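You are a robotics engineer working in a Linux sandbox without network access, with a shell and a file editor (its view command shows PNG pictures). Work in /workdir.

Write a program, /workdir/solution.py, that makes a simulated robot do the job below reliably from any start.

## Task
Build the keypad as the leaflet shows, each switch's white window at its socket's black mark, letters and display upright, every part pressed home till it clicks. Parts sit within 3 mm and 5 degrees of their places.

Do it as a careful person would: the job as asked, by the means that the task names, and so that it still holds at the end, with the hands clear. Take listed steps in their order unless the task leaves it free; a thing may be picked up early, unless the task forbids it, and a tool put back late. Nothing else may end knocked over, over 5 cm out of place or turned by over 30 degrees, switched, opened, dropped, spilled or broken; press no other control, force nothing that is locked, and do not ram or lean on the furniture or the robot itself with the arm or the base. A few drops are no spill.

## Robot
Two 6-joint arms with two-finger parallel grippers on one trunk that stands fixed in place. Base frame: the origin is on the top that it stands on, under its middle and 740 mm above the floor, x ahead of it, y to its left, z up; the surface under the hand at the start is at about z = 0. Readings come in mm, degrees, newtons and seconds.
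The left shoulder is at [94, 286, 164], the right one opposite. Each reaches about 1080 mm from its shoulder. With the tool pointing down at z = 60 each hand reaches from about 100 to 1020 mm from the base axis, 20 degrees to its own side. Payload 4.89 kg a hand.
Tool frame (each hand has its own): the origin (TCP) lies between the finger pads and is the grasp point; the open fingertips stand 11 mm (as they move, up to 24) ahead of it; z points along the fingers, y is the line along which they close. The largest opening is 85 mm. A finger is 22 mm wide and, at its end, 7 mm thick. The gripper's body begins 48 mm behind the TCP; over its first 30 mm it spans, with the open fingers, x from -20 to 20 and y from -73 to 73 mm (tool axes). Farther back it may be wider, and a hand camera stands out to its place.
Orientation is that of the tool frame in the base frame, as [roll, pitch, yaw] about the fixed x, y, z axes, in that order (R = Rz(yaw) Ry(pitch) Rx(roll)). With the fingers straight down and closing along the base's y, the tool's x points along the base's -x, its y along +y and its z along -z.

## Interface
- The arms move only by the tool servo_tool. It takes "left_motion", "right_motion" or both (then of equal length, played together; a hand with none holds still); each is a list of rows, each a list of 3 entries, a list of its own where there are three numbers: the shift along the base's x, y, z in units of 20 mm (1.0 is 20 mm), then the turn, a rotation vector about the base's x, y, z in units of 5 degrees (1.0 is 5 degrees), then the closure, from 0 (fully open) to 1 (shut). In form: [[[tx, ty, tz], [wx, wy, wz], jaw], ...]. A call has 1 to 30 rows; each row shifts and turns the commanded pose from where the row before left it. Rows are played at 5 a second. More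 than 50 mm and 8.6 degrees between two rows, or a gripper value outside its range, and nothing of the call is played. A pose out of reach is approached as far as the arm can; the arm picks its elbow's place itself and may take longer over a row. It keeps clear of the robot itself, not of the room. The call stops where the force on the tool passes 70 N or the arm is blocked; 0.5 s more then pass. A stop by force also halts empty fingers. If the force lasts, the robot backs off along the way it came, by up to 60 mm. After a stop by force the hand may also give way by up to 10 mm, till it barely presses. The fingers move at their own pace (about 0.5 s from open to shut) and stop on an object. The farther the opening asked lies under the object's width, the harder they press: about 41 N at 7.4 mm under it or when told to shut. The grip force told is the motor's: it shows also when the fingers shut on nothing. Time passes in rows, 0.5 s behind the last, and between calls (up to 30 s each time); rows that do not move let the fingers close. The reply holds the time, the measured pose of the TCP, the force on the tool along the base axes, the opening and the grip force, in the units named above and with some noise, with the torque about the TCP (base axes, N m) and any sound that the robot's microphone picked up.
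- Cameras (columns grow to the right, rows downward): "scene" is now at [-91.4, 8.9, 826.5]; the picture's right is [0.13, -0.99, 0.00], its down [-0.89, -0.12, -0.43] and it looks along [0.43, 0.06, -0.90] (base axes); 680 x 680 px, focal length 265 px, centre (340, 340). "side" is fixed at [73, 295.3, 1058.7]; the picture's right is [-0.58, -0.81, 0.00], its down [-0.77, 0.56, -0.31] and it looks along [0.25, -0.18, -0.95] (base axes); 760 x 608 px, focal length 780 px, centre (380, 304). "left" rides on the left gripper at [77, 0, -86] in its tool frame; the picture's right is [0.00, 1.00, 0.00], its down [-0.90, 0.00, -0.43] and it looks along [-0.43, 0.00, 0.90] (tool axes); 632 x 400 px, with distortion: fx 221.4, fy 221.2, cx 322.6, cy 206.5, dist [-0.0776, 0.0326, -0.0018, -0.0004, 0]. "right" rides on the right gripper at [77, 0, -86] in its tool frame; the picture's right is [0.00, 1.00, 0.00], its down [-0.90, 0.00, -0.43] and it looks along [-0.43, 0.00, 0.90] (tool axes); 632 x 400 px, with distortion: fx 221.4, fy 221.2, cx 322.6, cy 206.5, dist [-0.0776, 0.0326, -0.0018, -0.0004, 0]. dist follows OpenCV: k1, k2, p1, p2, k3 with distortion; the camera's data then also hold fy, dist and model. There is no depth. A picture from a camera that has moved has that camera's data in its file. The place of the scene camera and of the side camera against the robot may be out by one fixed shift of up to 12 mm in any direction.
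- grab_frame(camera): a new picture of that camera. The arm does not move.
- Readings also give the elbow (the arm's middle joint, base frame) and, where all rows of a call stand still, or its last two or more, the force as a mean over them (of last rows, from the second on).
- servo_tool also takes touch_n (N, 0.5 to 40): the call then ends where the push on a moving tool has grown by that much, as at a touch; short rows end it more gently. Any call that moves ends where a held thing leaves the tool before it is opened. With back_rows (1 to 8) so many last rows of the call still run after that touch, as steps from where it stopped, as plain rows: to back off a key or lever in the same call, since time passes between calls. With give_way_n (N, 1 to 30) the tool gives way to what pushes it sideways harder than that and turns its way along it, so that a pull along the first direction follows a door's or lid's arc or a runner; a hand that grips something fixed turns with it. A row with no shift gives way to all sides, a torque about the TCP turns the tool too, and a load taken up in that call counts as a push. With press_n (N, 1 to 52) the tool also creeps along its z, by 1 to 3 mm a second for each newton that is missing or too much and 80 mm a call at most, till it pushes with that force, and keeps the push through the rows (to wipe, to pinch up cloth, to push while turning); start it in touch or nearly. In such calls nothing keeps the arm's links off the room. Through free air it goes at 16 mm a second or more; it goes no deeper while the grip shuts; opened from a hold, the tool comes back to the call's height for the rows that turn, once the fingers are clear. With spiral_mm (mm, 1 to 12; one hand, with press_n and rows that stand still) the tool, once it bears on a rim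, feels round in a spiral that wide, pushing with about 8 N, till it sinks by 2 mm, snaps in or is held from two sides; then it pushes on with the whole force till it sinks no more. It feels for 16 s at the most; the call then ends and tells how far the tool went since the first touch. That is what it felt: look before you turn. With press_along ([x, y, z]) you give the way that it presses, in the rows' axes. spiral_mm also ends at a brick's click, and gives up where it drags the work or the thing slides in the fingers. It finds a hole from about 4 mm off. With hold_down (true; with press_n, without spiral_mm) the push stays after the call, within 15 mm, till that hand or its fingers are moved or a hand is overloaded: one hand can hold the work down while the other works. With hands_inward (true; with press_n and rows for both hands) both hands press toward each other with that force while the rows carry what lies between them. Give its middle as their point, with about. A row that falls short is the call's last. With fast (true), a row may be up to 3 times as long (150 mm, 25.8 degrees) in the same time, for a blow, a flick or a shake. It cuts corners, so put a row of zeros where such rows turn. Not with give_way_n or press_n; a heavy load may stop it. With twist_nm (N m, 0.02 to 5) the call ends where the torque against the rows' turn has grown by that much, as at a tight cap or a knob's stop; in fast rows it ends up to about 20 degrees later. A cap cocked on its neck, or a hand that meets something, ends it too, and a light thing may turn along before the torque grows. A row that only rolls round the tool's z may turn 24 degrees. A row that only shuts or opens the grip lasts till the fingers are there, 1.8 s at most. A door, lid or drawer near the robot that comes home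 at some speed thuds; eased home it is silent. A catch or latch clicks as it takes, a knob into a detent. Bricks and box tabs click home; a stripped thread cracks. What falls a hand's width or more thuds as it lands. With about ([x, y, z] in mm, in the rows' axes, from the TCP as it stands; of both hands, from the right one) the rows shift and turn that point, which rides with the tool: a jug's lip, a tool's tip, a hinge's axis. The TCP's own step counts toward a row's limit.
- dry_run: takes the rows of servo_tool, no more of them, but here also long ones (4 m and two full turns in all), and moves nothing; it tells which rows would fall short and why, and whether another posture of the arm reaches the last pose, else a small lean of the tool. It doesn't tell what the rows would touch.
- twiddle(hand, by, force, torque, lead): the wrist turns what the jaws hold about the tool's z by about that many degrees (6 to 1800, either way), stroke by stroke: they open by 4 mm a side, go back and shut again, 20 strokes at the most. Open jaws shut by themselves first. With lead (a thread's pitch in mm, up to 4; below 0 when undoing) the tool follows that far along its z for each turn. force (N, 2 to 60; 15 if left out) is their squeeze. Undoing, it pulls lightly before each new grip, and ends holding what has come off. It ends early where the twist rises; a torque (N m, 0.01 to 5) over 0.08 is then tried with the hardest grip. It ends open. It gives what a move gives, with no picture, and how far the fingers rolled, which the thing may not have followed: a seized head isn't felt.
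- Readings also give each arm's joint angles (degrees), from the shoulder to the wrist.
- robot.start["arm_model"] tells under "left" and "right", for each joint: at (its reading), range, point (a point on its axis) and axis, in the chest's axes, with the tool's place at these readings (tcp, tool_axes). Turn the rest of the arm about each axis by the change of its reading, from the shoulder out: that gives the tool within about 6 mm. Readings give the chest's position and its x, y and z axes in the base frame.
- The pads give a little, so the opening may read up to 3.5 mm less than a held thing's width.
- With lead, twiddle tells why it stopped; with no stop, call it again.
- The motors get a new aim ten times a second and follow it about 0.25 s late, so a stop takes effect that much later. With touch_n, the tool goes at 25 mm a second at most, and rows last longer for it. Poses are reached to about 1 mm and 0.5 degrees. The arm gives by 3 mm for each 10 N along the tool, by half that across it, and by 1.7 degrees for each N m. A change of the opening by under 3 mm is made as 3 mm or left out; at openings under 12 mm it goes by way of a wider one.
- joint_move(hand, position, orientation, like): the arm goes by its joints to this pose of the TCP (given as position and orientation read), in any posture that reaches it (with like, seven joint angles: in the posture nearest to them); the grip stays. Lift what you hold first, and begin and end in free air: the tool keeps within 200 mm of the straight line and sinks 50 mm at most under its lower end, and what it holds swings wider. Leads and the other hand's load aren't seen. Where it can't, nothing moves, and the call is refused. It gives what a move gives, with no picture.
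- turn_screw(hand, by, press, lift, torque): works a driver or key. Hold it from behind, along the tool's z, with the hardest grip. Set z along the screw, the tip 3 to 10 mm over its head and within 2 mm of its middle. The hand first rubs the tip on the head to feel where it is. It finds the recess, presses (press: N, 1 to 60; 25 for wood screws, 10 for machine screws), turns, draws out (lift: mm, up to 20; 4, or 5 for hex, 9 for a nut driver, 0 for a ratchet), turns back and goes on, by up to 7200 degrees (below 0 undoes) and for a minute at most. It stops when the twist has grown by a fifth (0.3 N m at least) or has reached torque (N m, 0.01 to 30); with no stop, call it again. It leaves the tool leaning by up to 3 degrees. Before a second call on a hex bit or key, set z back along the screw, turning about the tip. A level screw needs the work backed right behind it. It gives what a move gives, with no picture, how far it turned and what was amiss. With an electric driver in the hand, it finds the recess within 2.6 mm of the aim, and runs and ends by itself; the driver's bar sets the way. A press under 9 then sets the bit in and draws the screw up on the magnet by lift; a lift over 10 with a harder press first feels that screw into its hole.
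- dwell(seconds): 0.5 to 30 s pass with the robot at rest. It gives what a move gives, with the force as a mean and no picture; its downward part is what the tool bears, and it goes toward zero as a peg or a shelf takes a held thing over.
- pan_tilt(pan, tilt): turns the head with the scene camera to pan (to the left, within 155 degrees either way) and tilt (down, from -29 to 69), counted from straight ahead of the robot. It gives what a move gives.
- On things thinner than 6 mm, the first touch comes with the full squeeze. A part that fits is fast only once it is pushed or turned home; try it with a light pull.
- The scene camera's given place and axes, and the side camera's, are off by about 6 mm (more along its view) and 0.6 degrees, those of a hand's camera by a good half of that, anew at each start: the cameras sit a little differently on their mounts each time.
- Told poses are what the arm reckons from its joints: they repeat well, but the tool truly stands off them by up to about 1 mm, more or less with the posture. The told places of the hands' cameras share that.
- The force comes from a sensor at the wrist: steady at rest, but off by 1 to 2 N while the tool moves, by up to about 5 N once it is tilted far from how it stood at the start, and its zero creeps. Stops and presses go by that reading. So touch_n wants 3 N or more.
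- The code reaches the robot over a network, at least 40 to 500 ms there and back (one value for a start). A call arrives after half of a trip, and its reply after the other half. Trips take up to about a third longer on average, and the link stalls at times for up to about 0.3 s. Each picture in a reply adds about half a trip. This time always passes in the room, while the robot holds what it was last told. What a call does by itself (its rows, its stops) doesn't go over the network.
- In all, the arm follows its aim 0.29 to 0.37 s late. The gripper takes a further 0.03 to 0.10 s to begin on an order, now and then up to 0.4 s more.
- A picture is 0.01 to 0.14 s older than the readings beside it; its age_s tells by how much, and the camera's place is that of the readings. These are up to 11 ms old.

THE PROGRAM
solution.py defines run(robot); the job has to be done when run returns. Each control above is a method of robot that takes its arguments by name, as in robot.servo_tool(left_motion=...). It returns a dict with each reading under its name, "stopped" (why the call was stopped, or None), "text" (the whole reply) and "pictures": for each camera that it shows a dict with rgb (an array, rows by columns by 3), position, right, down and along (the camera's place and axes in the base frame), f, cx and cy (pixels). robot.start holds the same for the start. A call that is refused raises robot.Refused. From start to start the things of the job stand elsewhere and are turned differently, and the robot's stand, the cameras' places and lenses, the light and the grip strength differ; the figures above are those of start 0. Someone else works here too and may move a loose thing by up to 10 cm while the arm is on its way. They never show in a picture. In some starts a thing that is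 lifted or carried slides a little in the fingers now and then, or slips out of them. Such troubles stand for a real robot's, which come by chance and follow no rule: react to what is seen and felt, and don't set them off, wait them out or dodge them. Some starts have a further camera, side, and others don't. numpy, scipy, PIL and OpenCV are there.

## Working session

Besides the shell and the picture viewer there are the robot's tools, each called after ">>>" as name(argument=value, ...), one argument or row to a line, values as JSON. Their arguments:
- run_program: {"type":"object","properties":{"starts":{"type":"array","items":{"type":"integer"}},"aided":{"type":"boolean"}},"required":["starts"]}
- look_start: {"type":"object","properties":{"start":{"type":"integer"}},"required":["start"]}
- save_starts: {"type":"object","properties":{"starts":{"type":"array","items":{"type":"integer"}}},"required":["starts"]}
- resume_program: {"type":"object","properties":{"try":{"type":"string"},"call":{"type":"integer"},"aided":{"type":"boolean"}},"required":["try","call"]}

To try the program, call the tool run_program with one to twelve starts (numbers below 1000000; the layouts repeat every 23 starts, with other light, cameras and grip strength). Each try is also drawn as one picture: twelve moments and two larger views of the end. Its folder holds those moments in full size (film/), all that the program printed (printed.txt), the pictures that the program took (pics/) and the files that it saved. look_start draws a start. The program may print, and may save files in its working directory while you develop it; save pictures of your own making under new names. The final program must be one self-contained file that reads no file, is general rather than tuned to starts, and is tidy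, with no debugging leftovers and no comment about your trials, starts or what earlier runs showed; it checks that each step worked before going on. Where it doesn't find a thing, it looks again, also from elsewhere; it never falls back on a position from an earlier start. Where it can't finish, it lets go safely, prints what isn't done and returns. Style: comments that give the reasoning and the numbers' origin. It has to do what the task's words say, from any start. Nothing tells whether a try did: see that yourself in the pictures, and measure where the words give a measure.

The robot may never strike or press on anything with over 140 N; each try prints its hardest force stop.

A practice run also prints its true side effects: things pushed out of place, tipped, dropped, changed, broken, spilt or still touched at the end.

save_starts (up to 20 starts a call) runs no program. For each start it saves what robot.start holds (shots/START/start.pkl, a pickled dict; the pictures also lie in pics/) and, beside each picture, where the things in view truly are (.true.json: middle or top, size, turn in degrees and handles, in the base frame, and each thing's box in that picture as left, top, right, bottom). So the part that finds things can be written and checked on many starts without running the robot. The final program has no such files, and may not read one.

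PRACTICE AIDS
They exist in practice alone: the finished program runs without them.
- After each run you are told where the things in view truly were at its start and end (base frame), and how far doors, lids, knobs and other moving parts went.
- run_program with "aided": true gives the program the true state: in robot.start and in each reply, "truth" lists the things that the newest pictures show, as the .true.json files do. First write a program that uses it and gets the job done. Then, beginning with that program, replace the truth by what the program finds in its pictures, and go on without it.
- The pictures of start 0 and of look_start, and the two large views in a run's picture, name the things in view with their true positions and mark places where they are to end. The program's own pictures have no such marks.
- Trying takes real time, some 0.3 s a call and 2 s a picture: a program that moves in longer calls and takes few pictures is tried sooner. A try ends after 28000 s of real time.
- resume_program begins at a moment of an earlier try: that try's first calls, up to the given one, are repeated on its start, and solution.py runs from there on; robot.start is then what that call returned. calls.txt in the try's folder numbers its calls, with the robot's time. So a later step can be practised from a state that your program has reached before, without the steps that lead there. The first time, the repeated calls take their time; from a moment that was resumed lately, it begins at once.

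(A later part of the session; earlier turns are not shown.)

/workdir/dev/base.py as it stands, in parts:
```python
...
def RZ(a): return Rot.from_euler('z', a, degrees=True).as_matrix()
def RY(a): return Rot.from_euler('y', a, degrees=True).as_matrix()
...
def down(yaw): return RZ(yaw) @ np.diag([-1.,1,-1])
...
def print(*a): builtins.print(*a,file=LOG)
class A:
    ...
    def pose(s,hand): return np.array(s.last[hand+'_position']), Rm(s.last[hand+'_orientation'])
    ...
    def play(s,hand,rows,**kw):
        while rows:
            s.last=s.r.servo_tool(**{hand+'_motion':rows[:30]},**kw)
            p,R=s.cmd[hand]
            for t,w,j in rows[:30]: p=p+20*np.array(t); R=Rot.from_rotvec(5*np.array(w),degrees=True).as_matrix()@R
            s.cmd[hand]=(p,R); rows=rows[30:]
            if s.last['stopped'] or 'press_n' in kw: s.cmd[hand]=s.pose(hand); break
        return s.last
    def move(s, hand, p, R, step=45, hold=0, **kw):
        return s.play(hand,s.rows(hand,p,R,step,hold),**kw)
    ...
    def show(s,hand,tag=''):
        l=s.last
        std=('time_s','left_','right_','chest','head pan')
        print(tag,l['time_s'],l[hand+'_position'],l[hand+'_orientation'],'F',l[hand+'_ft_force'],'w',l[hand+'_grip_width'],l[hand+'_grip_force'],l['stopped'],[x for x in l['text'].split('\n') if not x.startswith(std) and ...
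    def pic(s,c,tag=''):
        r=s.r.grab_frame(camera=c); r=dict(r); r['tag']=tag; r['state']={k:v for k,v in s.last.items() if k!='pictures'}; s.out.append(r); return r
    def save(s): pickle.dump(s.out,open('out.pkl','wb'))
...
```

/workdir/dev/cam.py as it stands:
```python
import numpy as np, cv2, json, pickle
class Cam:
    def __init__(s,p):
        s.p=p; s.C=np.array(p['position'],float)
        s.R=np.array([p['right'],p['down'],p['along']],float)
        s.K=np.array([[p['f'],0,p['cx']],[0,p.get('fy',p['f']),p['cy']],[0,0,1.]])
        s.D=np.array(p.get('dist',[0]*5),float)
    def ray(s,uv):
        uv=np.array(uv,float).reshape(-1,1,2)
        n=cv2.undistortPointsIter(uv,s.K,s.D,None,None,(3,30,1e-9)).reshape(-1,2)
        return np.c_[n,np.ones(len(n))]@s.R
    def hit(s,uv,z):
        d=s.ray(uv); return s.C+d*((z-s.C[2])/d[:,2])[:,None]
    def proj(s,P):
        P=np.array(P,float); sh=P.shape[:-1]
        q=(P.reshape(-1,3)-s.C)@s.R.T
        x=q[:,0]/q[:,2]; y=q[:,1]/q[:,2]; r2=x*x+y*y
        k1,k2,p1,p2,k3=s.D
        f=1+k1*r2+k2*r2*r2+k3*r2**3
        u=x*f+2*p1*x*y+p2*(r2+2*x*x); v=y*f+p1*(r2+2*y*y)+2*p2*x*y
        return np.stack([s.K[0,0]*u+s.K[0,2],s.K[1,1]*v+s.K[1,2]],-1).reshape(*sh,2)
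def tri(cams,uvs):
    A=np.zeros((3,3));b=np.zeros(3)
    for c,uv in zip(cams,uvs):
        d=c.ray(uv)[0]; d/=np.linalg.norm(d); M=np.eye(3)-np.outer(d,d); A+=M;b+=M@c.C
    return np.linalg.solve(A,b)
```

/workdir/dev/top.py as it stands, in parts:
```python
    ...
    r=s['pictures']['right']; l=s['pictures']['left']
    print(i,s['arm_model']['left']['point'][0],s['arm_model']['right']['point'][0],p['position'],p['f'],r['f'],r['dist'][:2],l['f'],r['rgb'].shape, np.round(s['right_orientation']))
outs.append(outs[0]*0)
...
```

View /workdir/tmp/a.png

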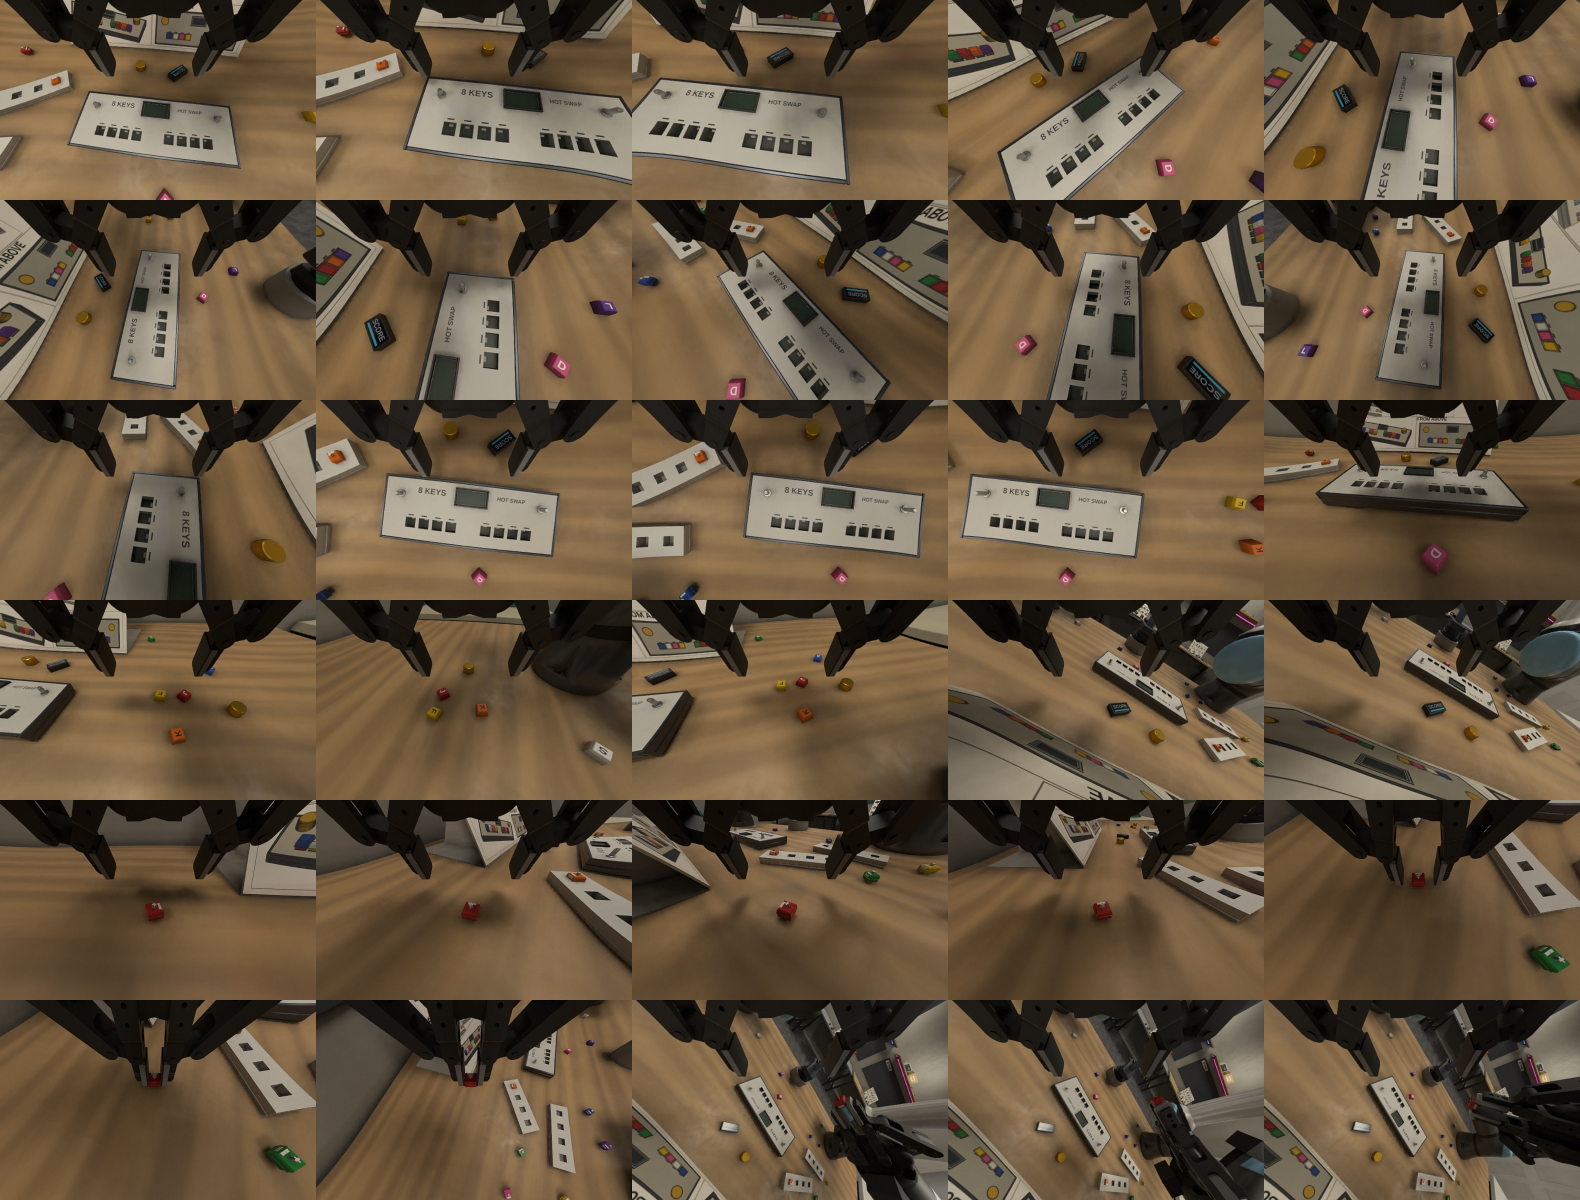

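```bash
cd /workdir; python3 -c "
import pickle,cv2,numpy as np
o=pickle.load(open('runs/007_start0/out.pkl','rb'))
def im(i): return list(o[i]['pictures'].values())[0]['rgb'][::-1,::-1,::-1]
def crop(i,x,y,w,h,s,g=1.6): return np.clip(cv2.resize(im(i)[y-h//2:y+h//2,x-w//2:x+w//2],None,fx=s,fy=s,interpolation=cv2.INTER_CUBIC)*g,0,255).astype(np.uint8)
r1=np.hstack([crop(1,340,230,200,120,4,1.2),crop(6,330,260,200,120,4,1.2)])
r2=np.hstack([crop(20,309,223,50,50,8,2),crop(21,309,223,50,50,8,2),crop(22,309,223,50,50,8,2),crop(23,309,223,50,50,8,2)])
r3=np.hstack([crop(24,309,158,50,50,8,2.5),crop(25,309,158,50,50,8,2.5),crop(26,309,158,50,50,8,2.5),crop(25,575,315,100,100,4,2)])
cv2.imwrite('tmp/a.png',np.vstack([r1,r2,r3]))
"
```

```text
(no output)
```

View /workdir/tmp/a.png

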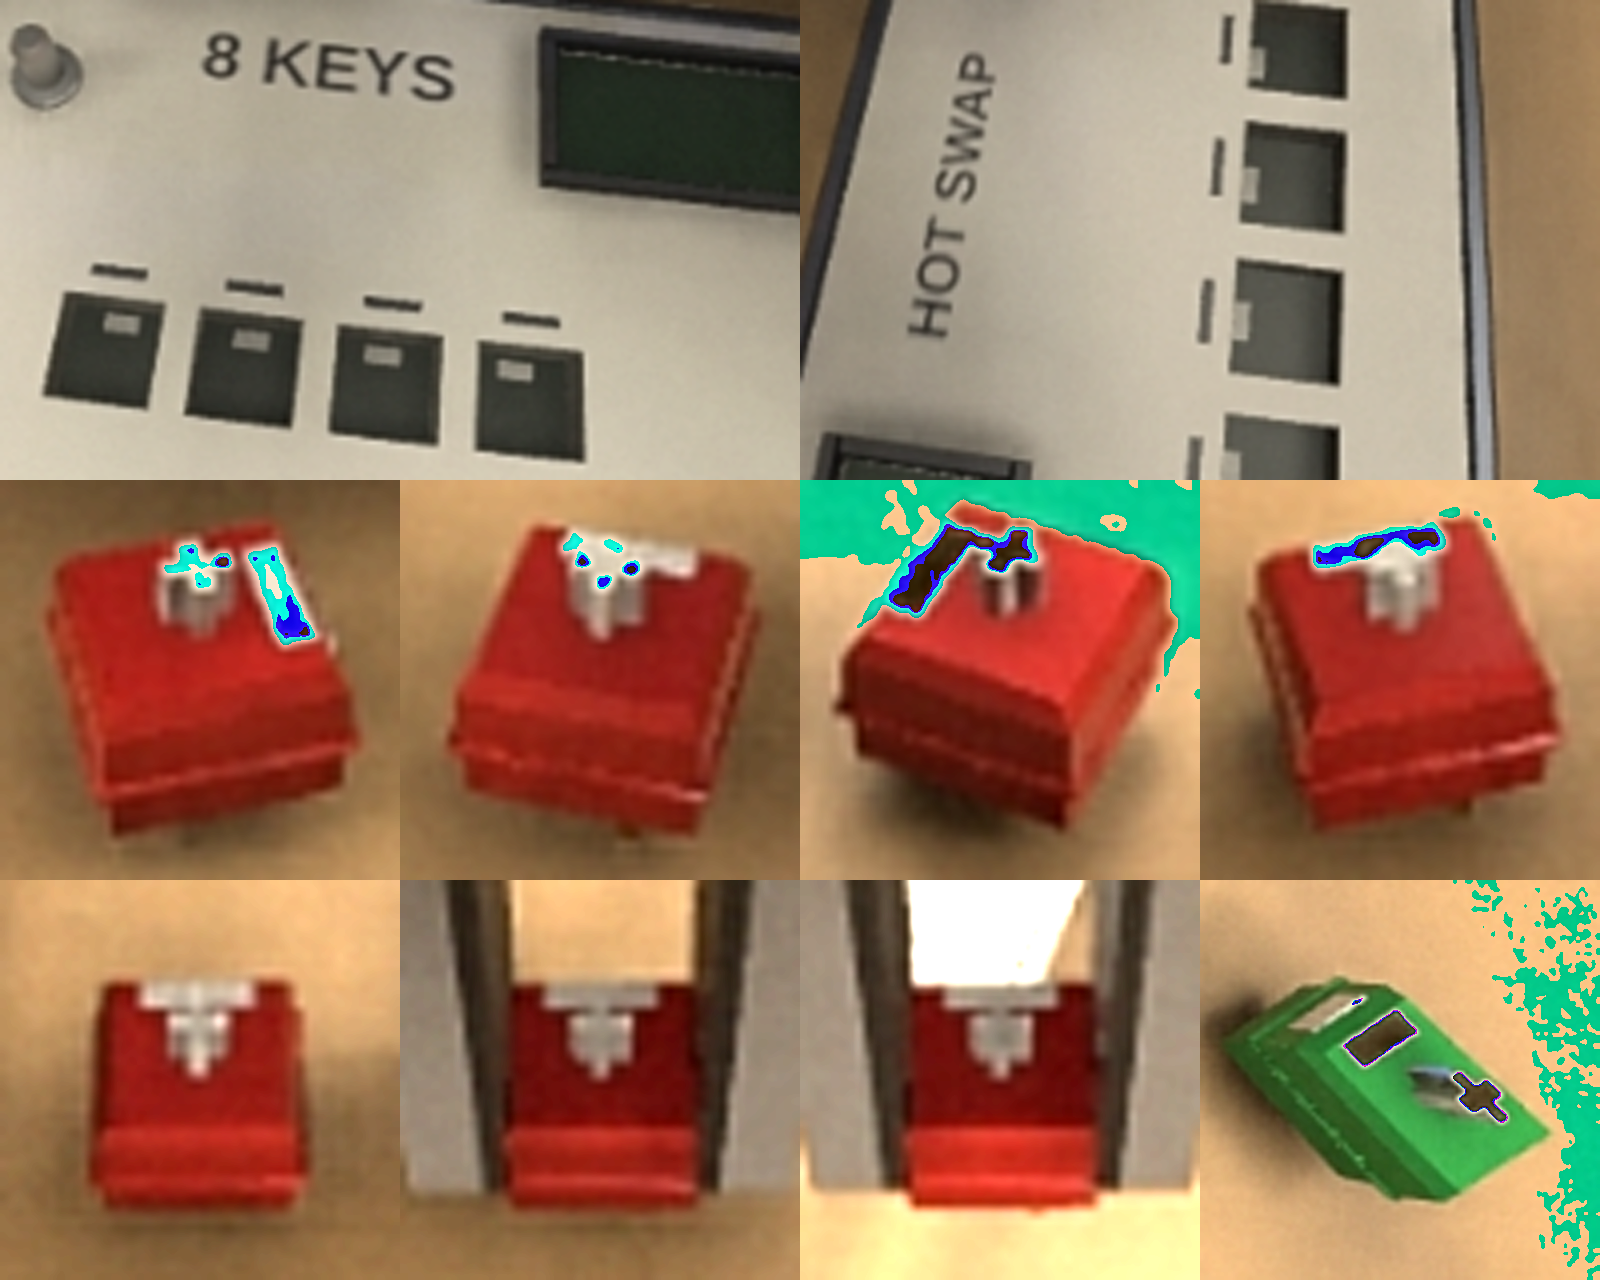

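```bash
cd /workdir; cat > dev/case0.py <<'EOF'
import sys; sys.path.insert(0,'dev')
from cam import *
o=pickle.load(open('runs/007_start0/out.pkl','rb'))
a=np.radians(-97); ex=np.array([np.cos(a),np.sin(a),0]); ey=np.array([-np.sin(a),np.cos(a),0])
U,V=np.meshgrid(np.arange(-135,135,1/6),np.arange(55,-55,-1/6))
out=[]
for i in (11,9):
    p=o[i]['pictures']['right']; c=Cam(p)
    P=np.array([287,22,21.])+U[...,None]*ex+V[...,None]*ey
    uv=c.proj(P).astype(np.float32)
    out.append(cv2.remap(p['rgb'],uv[...,0],uv[...,1],cv2.INTER_CUBIC))
cv2.imwrite('tmp/a.png',np.vstack(out)[...,::-1])
EOF
python3 dev/case0.py
```

```text
(no output)
```

View /workdir/tmp/a.png

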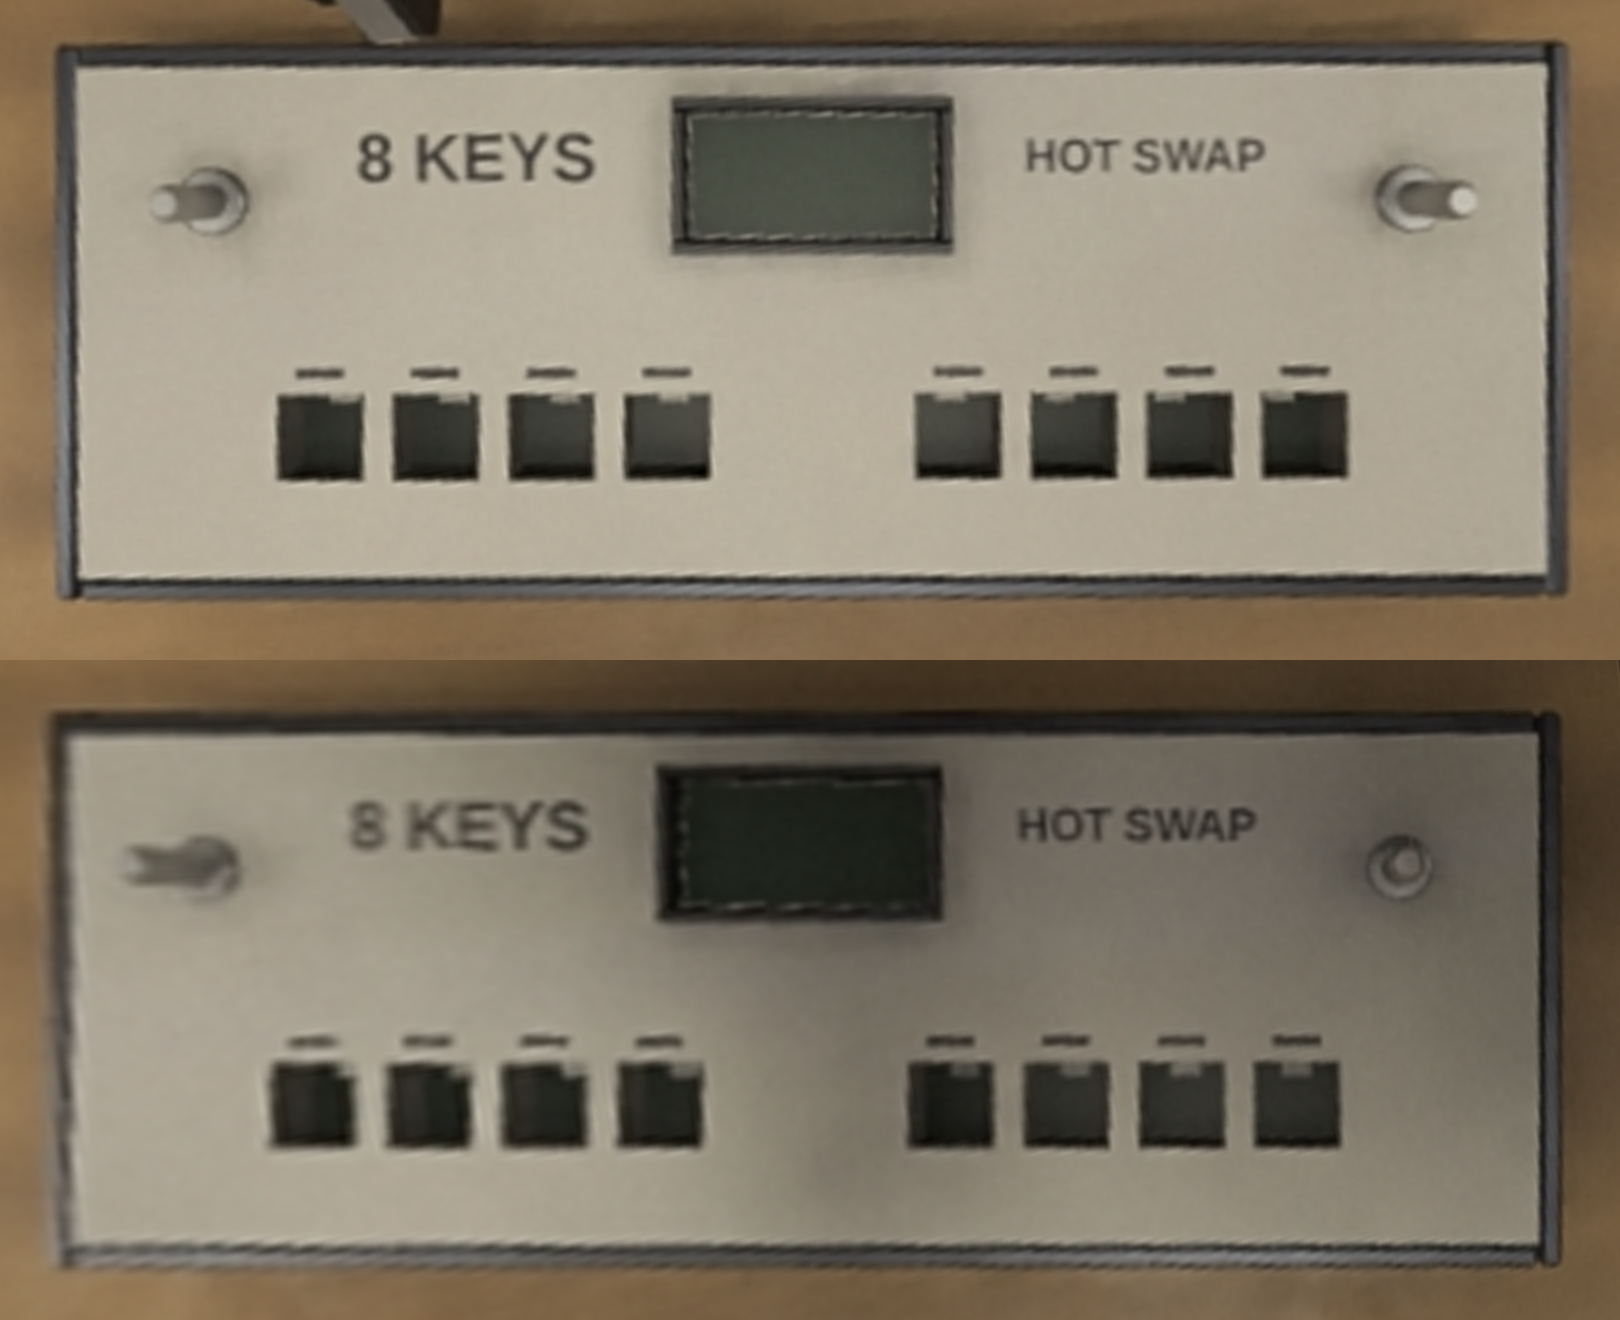

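```bash
cd /workdir; cat > dev/case1.py <<'EOF'
import sys; sys.path.insert(0,'dev')
from cam import *
from scipy.optimize import least_squares
from scipy.ndimage import map_coordinates, gaussian_filter1d
from scipy.spatial.transform import Rotation as Rot
np.set_printoptions(precision=2,suppress=True,linewidth=160)
o=pickle.load(open('runs/007_start0/out.pkl','rb'))[:14]
pics=[r['pictures']['right'] for r in o]
def camx(p,he,dk=np.zeros(3)):
    c=Cam(p); c.C=c.C+he[:3]@c.R+dk; c.R=Rot.from_rotvec(he[3:],degrees=True).as_matrix()@c.R; return c
def edges(g):
    u0,pitch,v0,h,px,py,z=g
    P=[];N=[];ids=[]
    t=np.linspace(-4,4,5)
    for k,u in enumerate([-u0-3*pitch,-u0-2*pitch,-u0-pitch,-u0,u0,u0+pitch,u0+2*pitch,u0+3*pitch]):
        for n in [(1,0),(-1,0),(0,1),(0,-1)]:
            for s in t:
                P.append((u+n[0]*h+n[1]*s,v0+n[1]*h+n[0]*s,z));N.append((*n,0));ids.append(0)
    for s in np.linspace(-115,115,30):
        for n in (1,-1): P.append((s,n*py,z));N.append((0,-n,0));ids.append(1)
    for s in np.linspace(-38,38,12):
        for n in (1,-1): P.append((n*px,s,z));N.append((-n,0,0));ids.append(1)
    return np.array(P),np.array(N,float),np.array(ids)
def W(P,c):
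    a=np.radians(c[2]); R=np.array([[np.cos(a),-np.sin(a),0],[np.sin(a),np.cos(a),0],[0,0,1]]); return P@R.T+[c[0],c[1],0]
x=np.r_[np.zeros(6),287,22,-97,24,19.05,-19,7,122,43,22,np.zeros(3*len(pics))]
for it,reach in enumerate([5,3,2,2]):
    obs=[]
    for i,p in enumerate(pics):
        c=camx(p,x[:6],x[16+3*i:19+3*i]); P,N,ids=edges(x[9:16])
        uv=c.proj(W(P,x[6:9])); T=np.cross(N,[0,0,1]); t=c.proj(W(P+T*.1,x[6:9]))-uv; n=np.c_[-t[:,1],t[:,0]]; n/=np.linalg.norm(n,axis=1)[:,None]
        n*=np.sign(np.sum(n*(c.proj(W(P+N*.1,x[6:9]))-uv),1))[:,None]
        s=np.arange(-reach,reach+.01,.25); q=uv[:,None]+s[:,None]*n[:,None]
        g=p['rgb'].astype(float).mean(2)
        pr=map_coordinates(g,[q[...,1],q[...,0]],order=3,mode='nearest'); d=gaussian_filter1d(pr,2,axis=1,order=1)*4
        k=d[:,1:-1].argmax(1)+1; r=np.arange(len(k)); a,b,cc=d[r,k-1],d[r,k],d[r,k+1]
        off=s[k]+.25*.5*(a-cc)/np.minimum(a-2*b+cc,-1e-6)
        ok=(b>15)&(uv[:,0]>5)&(uv[:,0]<627)&(uv[:,1]>5)&(uv[:,1]<395)&(np.abs(off)<reach-.3)
        obs.append((ok,uv+off[:,None]*n,n))
    def f(x):
        P,N,ids=edges(x[9:16]); out=[]
        for i,p in enumerate(pics):
            ok,m,n=obs[i]; c=camx(p,x[:6],x[16+3*i:19+3*i])
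            out.append(np.sum((c.proj(W(P,x[6:9]))-m)*n,1)[ok])
        return np.r_[np.concatenate(out),x[16:]*.5]
    r=least_squares(f,x,loss='soft_l1',f_scale=.3); x=r.x
    print(it,x[:6],x[6:9],x[9:16],np.median(np.abs(r.fun)),len(r.fun))
print(x[16:].reshape(-1,3))
pickle.dump(x,open('tmp/cal0.pkl','wb'))
for i in (0,5,9,11):
    s=o[i]['state']; R=Rot.from_euler('xyz',s['right_orientation'],degrees=True).as_matrix(); p=pics[i]
    print((np.array(p['position'])-s['right_position'])@R, np.array(p['along'])@R*100,np.array(p['right'])@R*100)
EOF
python3 dev/case1.py
```

```text
0 [-0.31 -1.35  1.07  0.01  0.06 -0.17] [287.33  21.22 -97.08] [ 23.98  19.03 -19.01   7.08 120.98  42.06  21.66] 0.08710331363211947 3042
1 [-0.28 -1.36  1.1   0.01  0.05 -0.13] [287.35  21.22 -97.03] [ 23.97  19.02 -19.01   7.08 120.93  42.02  21.7 ] 0.08210902352124977 3043
2 [-0.28 -1.38  1.12  0.01  0.06 -0.13] [287.35  21.23 -97.03] [ 23.97  19.02 -19.     7.08 120.93  42.02  21.68] 0.08220349589353629 3040
3 [-0.28 -1.38  1.12  0.01  0.06 -0.13] [287.35  21.23 -97.03] [ 23.97  19.02 -19.     7.08 120.93  42.02  21.68] 0.0820815001746319 3040
[[ 0.02 -0.14 -0.16]
 [ 0.31 -0.25 -0.11]
 [-0.17 -0.07  0.01]
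 [ 0.08  0.05 -0.08]
 [-0.08  0.09  0.11]
 [ 0.15 -0.1   0.33]
 [-0.03  0.24 -0.09]
 [-0.05  0.   -0.11]
 [-0.    0.08  0.09]
 [-0.3  -0.03  0.22]
 [ 0.11  0.02  0.01]
 [-0.14  0.15 -0.05]
 [ 0.24  0.05 -0.18]
 [-0.13 -0.09  0.05]]
[ 77.2  -0.2 -85.9] [-43.18   0.01  90.19] [ -0.13 100.    -0.07]
[ 76.4   -0.42 -85.43] [-42.99   0.06  90.29] [ -0.02 100.    -0.08]
[ 76.8    0.17 -85.3 ] [-43.06  -0.01  90.25] [ -0.05 100.     0.  ]
[ 77.04  -0.42 -85.64] [-43.1    0.14  90.24] [  0.01 100.    -0.14]
```

```bash
cd /workdir
python3 - <<'EOF'
s=open('dev/base.py').read()
s=s.replace("if s.last['stopped'] or 'press_n' in kw: s.cmd[hand]=s.pose(hand); break","if 'out of reach' in s.last['text']: s.show(hand,'SHORT')\n            if s.last['stopped'] or 'press_n' in kw or 'out of reach' in s.last['text']: s.cmd[hand]=s.pose(hand); break")
open('dev/base.py','w').write(s)
EOF
cat > dev/e3.py <<'EOF'
def run(robot):
    a=A(robot); h='right'
    def near(hand,p,yaw,tag,pitch=-50,back=38,z=48):
        R=RZ(yaw)@RY(pitch)@down(0)
        cam=np.array([p[0],p[1],0])+RZ(yaw)@[-back,0,z]
        t=cam-R@[77,0,-86]
        a.move(hand,t+[0,0,50],R); a.move(hand,t,R,hold=2); a.pic(hand,tag); a.move(hand,t+[0,0,50],R)
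    def top(hand,p,yaw,tag):
        near(hand,p,yaw,tag,-25,0,85)
    a.move('left',[400,450,300],down(0))
    a.move(h,[400,-6,300],down(0))
    a.move(h,[450,-350,200],down(0))
    near(h,(376,-368),0,'A'); near(h,(376,-368),-39,'A'); near(h,(376,-368),-39,'A',-60,55,35)
    top(h,(376,-368),-39,'A')
    a.move(h,[450,-350,150],down(0))
    top(h,(539,-240),-20,'H'); near(h,(539,-240),-20,'H',-45,25,60)
    a.move(h,[450,-300,150],down(0))
    top(h,(304,-280),30,'FJ')
    a.move(h,[350,-200,150],down(60))
    top(h,(236,-279),80,'K')
    near(h,(398,-28),90,'disp',-50,45,55); top(h,(398,-28),90,'disp');  near(h,(398,-28),110,'disp',-60,60,40)
    near(h,(416,50),100,'knob',-55,45,50); top(h,(416,50),100,'knob')
    a.move(h,[300,0,150],down(90))
    sh=np.array([287.35,21.23,0])+RZ(-97.03)@[99,20,0]
    near(h,sh,83,'shaft',-55,45,65)
    near(h,np.array([287.35,21.23,0])+RZ(-97.03)@[0,24,0],83,'recess',-45,35,80)
    near(h,np.array([287.35,21.23,0])+RZ(-97.03)@[43,-19,0],83,'socket',-45,25,80)
    top(h,(189,7),90,'D')
    a.move(h,[300,0,150],down(60))
    a.move(h,[350,-400,250],down(0))
    h='left'
    a.move(h,[400,400,150],down(0))
    for yaw in (15,-30): near(h,(468,333),yaw,'sw')
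    near(h,(468,333),15,'sw',-62,50,30)
    top(h,(468,333),15,'sw')
    near(h,(468,333),105,'sw'); near(h,(468,333),105,'sw',-62,50,30)
    a.move(h,[400,400,150],down(0))
    a.move(h,[350,200,150],down(-60))
    c=np.array([287.,22,0])
    for yaw,off,z,pitch in [(-90,(0,0),120,0),(-90,(0,-60),70,0),(-45,(30,-30),80,0),(0,(45,0),110,0),(0,(60,0),65,25),(45,(30,30),80,0),(90,(0,60),70,0)]:
        a.move(h,c+[*off,z],RZ(yaw)@RY(pitch)@down(0),hold=2); a.pic(h,'case')
    a.move(h,[350,200,150],down(0))
    a.move(h,[330,100,100],down(-60))
    top(h,(103,-61),-110,'L')
    a.move(h,[250,-100,200],down(-90))
    top(h,(93,-243),-90,'S')
    a.save()
EOF
cat dev/base.py dev/e3.py > solution.py
```

```text
(no output)
```

>>> run_program(
  starts=[0],
)

```text
start 0: the program ran to its end; ended at 195 s after 129 calls; force stops 0; side effects: none; picture: runs/008_start0/film.png
truly, at the start (base frame, mm): keypad case middle [287.0, 22.0, 18.0], turned -97.0 degrees; key switch middle [468.0, 333.0, 9.0], turned -165.0 degrees; key switch middle [247.0, 447.0, 9.0], turned -139.0 degrees; key switch middle [337.0, 383.0, 9.0], turned -139.0 degrees; key switch middle [374.0, 218.0, 15.0], turned -64.0 degrees; key switch middle [357.0, 465.0, 9.0], turned 24.0 degrees; score display middle [398.0, -28.0, 6.0], turned 128.0 degrees; tall keycap middle [376.0, -368.0, 6.0], turned 51.0 degrees; tall keycap middle [93.0, -243.0, 6.0], turned -40.0 degrees; tall keycap middle [189.0, 7.0, 6.0], turned 138.0 degrees; tall keycap middle [304.0, -260.0, 6.0], turned 76.0 degrees; tall keycap middle [539.0, -240.0, 6.0], turned -153.0 degrees; tall keycap middle [304.0, -300.0, 6.0], turned 132.0 degrees; tall keycap middle [236.0, -279.0, 6.0], turned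 11.0 degrees; tall keycap middle [103.0, -61.0, 6.0], turned -8.0 degrees; volume knob middle [416.0, 50.0, 8.0], turned 14.0 degrees
truly, at the end (base frame, mm): keypad case middle [287.0, 22.0, 18.0], turned -97.0 degrees; key switch middle [468.0, 333.0, 9.0], turned -165.0 degrees; key switch middle [247.0, 447.0, 9.0], turned -139.0 degrees; key switch middle [337.0, 383.0, 9.0], turned -139.0 degrees; key switch middle [374.0, 218.0, 15.0], turned -64.0 degrees; key switch middle [357.0, 465.0, 9.0], turned 24.0 degrees; score display middle [398.0, -28.0, 6.0], turned 128.0 degrees; tall keycap middle [376.0, -368.0, 6.0], turned 51.0 degrees; tall keycap middle [93.0, -243.0, 6.0], turned -40.0 degrees; tall keycap middle [189.0, 7.0, 6.0], turned 138.0 degrees; tall keycap middle [304.0, -260.0, 6.0], turned 76.0 degrees; tall keycap middle [539.0, -240.0, 6.0], turned -153.0 degrees; tall keycap middle [304.0, -300.0, 6.0], turned 132.0 degrees; tall keycap middle [236.0, -279.0, 6.0], turned 11.0 degrees; tall keycap middle [103.0, -61.0, 6.0], turned -8.0 degrees; volume knob middle [416.0, 50.0, 8.0], turned 14.0 degrees
```

```bash
cd /workdir; R=$(ls -d runs/* | tail -1); cat $R/log.txt | cut -c1-300; python3 -c "
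import pickle,cv2,numpy as np
o=pickle.load(open('$R/out.pkl','rb'))
ims=[]
for i,r in enumerate(o):
    if r['tag']=='case': continue
    im=list(r['pictures'].values())[0]['rgb'][::-1,::-1,::-1][200:400,190:430]
    im=np.clip(cv2.resize(im,None,fx=1.4,fy=1.4,interpolation=cv2.INTER_CUBIC)*1.5,0,255).astype(np.uint8)
    cv2.putText(im,'%d %s'%(i,r['tag']),(3,15),0,.5,(255,255,255)); ims.append(im)
while len(ims)%5: ims.append(ims[0]*0)
cv2.imwrite('tmp/a.png',np.vstack([np.hstack(ims[k:k+5]) for k in range(0,len(ims),5)]))
"
```

```text
SHORT 8.0 [453.0, -364.3, 123.1] [179.9, 39.2, -180.0] F [-0.7, -0.4, 0.5] w 85.3 0.0 None ["right hand out of reach, approached as far as the arm can: row 6 (row 6: the arm would meet the robot's body; short by 7.0 mm and 4.0 degrees)"]
SHORT 9.2 [453.0, -364.3, 123.1] [179.9, 39.2, -180.0] F [-0.9, -0.3, 0.3] w 85.3 0.1 None ["right hand out of reach, approached as far as the arm can: row 1 (row 1: the arm would meet the robot's body; short by 36.0 mm and 5.0 degrees)"]
SHORT 10.9 [453.0, -364.3, 123.0] [179.9, 39.2, -180.0] F [-0.8, -0.6, 0.4] w 85.3 0.0 None ["right hand out of reach, approached as far as the arm can: row 1 (row 1: the arm would meet the robot's body; short by 11.0 mm and 5.0 degrees)"]
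SHORT 12.1 [452.6, -365.0, 123.1] [179.8, 39.7, 178.9] F [-0.7, -0.4, -0.1] w 85.3 0.2 None ["right hand out of reach, approached as far as the arm can: row 1 (row 1: the arm would meet the robot's body; short by 9.0 mm and 6.0 degrees)"]
SHORT 13.3 [452.6, -365.0, 123.1] [179.8, 39.7, 178.9] F [-0.8, -0.7, 0.1] w 85.3 0.2 None ["right hand out of reach, approached as far as the arm can: row 1 (row 1: the arm would meet the robot's body; short by 18.0 mm and 8.0 degrees)"]
SHORT 15.1 [452.6, -365.0, 123.1] [179.8, 39.7, 178.9] F [-0.8, -0.6, 0.1] w 85.3 0.1 None ["right hand out of reach, approached as far as the arm can: row 1 (row 1: the arm would meet the robot's body; short by 12.0 mm and 8.0 degrees)"]
SHORT 16.4 [452.6, -365.0, 123.1] [179.8, 39.7, 178.9] F [-0.8, -0.6, 0.1] w 85.3 0.0 None ["right hand out of reach, approached as far as the arm can: row 1 (row 1: the arm would meet the robot's body; short by 9.0 mm and 7.0 degrees)"]
SHORT 17.6 [452.6, -365.0, 123.1] [179.8, 39.7, 178.9] F [-0.9, -0.6, -0.1] w 85.3 0.1 None ["right hand out of reach, approached as far as the arm can: row 1 (row 1: the arm would meet the robot's body; short by 14.0 mm and 7.0 degrees)"]
SHORT 19.3 [452.6, -365.0, 123.1] [179.8, 39.7, 178.9] F [-0.8, -0.5, 0.0] w 85.3 0.0 None ["right hand out of reach, approached as far as the arm can: row 1 (row 1: the arm would meet the robot's body; short by 9.0 mm and 7.0 degrees)"]
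SHORT 51.5 [253.8, -175.0, 82.5] [-179.7, 25.0, -99.7] F [-0.3, -0.7, 0.6] w 85.3 0.1 None ["right hand out of reach, approached as far as the arm can: row 1 (row 1: the arm would meet the robot's body; short by 19.0 mm and 0.0 degrees)"]
SHORT 191.8 [190.1, -193.0, 158.3] [179.9, 9.1, 90.1] F [1.0, -0.7, -0.1] w 85.3 0.1 None ['left hand out of reach, approached as far as the arm can: row 3 (row 3: the arm would meet the other arm; short by 18.0 mm and 1.0 degrees)']
SHORT 193.1 [190.2, -193.0, 158.6] [180.0, 9.2, 90.1] F [0.8, -0.5, -0.6] w 85.3 0.1 None ['left hand out of reach, approached as far as the arm can: row 1 (row 1: the arm would meet the other arm; short by 44.0 mm and 3.0 degrees)']
SHORT 194.7 [190.2, -193.0, 158.6] [180.0, 9.2, 90.1] F [1.0, -0.3, -0.6] w 85.3 0.0 None ['left hand out of reach, approached as far as the arm can: row 1 (row 1: the arm would meet the other arm; short by 39.0 mm and 3.0 degrees)']
```

View /workdir/tmp/a.png

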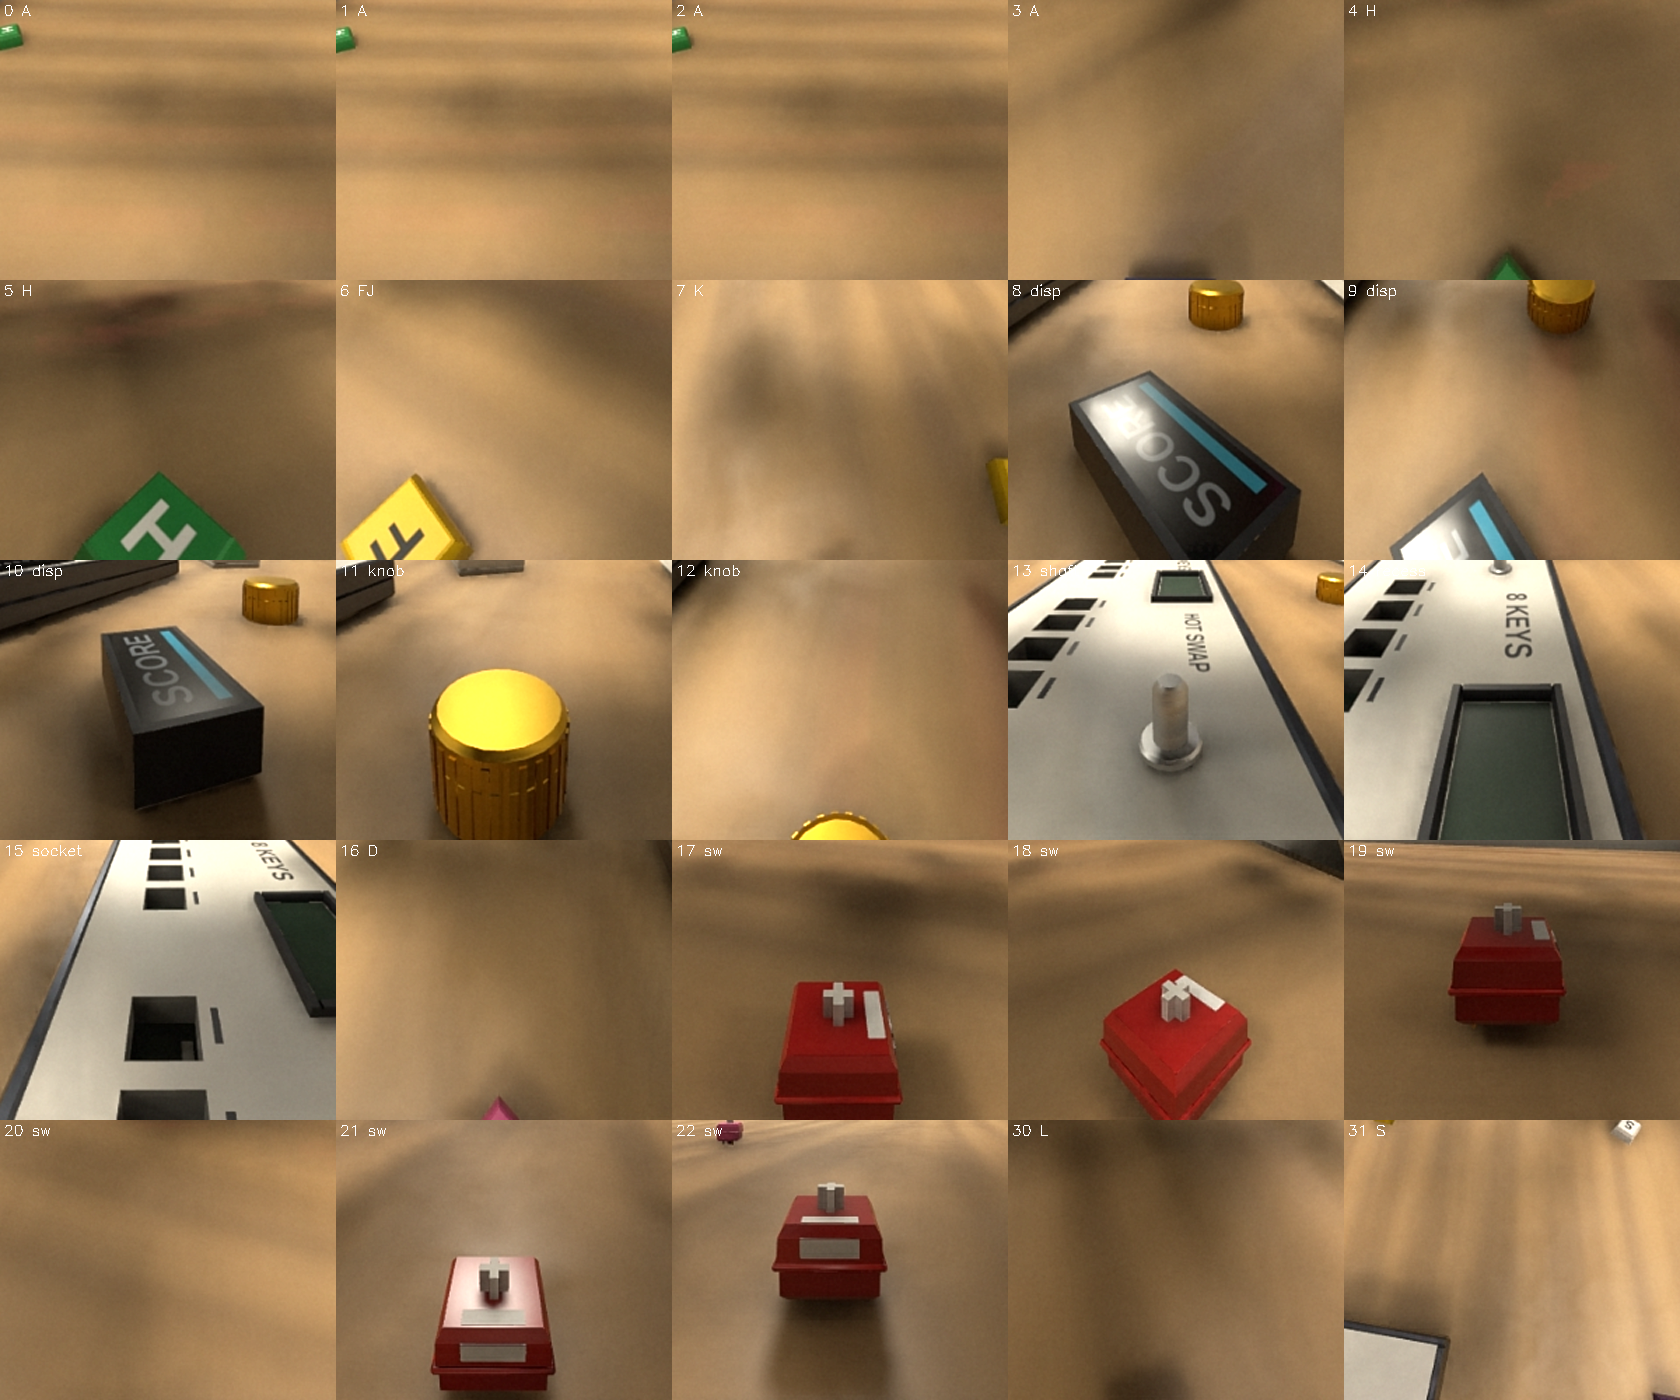

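```bash
cd /workdir; sed -e "s#o=pickle.load(open('runs/007_start0/out.pkl','rb'))\[:14\]#o=[r for r in pickle.load(open('runs/008_start0/out.pkl','rb')) if r['tag']=='case']#" -e "s/\['right'\] for r/['left'] for r/" -e "s/cal0.pkl/cal0L.pkl/" -e '/^for i in (0,5,9,11)/,$d' dev/case1.py > dev/case1L.py; python3 dev/case1L.py | tail -8
cat > dev/wire.py <<'EOF'
import sys; sys.path.insert(0,'dev')
from cam import *
from scipy.spatial.transform import Rotation as Rot
np.set_printoptions(precision=2,suppress=True,linewidth=160)
o=pickle.load(open('runs/008_start0/out.pkl','rb'))
HE={'right':pickle.load(open('tmp/cal0.pkl','rb'))[:6],'left':pickle.load(open('tmp/cal0L.pkl','rb'))[:6]}
def cam(i,o=o):
    (h,p),=o[i]['pictures'].items(); he=HE[h]
    c=Cam(p); c.C=c.C+he[:3]@c.R; c.R=Rot.from_rotvec(he[3:],degrees=True).as_matrix()@c.R; return c
def RZ(a): return Rot.from_euler('z',a,degrees=True).as_matrix()
def plane(i,O,eu,ev,ur,vr,s=20,g=1.6,o=o):
    U,V=np.meshgrid(np.arange(ur[0],ur[1],1/s),np.arange(vr[1],vr[0],-1/s)); c=cam(i,o)
    uv=c.proj(np.array(O)+U[...,None]*np.array(eu)+V[...,None]*np.array(ev)).astype(np.float32)
    im=np.clip(cv2.remap(c.p['rgb'],uv[...,0],uv[...,1],cv2.INTER_CUBIC)*float(g),0,255).astype(np.uint8)[...,::-1].copy()
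    for u in range(int(ur[0])+1,int(ur[1])):
        x=int((u-ur[0])*s); cv2.line(im,(x,0),(x,14 if u%5==0 else 6),(255,255,255))
        if u%5==0: cv2.putText(im,str(u),(x+2,24),0,.4,(255,255,255))
    for v in range(int(vr[0])+1,int(vr[1])):
        y=int((vr[1]-v)*s); cv2.line(im,(0,y),(14 if v%5==0 else 6,y),(255,255,255))
        if v%5==0: cv2.putText(im,str(v),(16,y+4),0,.4,(255,255,255))
    return im
if __name__=='__main__':
    R=RZ(-165); O=np.array([468,333,0.]); ex,ey,ez=R.T
    a=[plane(22,O+7.5*ey*1,-ex,ez,(-12,12),(-2,22),g=2.2),plane(19,O+7.5*ex,ey,ez,(-12,12),(-2,22),g=2.6),plane(19,O,ey,ez,(-12,12),(-2,22),g=2.6)]
    b=[plane(17,O+14.6*ez,ex,ey,(-12,12),(-12,12),g=2),plane(18,O+14.6*ez,ex,ey,(-12,12),(-12,12),g=2),plane(21,O+14.6*ez,ex,ey,(-12,12),(-12,12),g=1.3)]
    cv2.imwrite('tmp/a.png',np.vstack([np.hstack(a),np.hstack(b)]))
EOF
python3 dev/wire.py
```

```text
3 [-0.45  1.85  2.61 -0.04 -0.24 -0.01] [286.55  21.48 -97.15] [ 24.01  19.06 -19.05   7.12 121.18  42.1   21.94] 0.08273263973482135 1557
[[ 0.08 -0.05  0.  ]
 [-0.13 -0.03 -0.04]
 [-0.01 -0.02  0.01]
 [-0.    0.13 -0.01]
 [ 0.02  0.04  0.09]
 [-0.02 -0.04  0.07]
 [ 0.07 -0.02 -0.12]]
```

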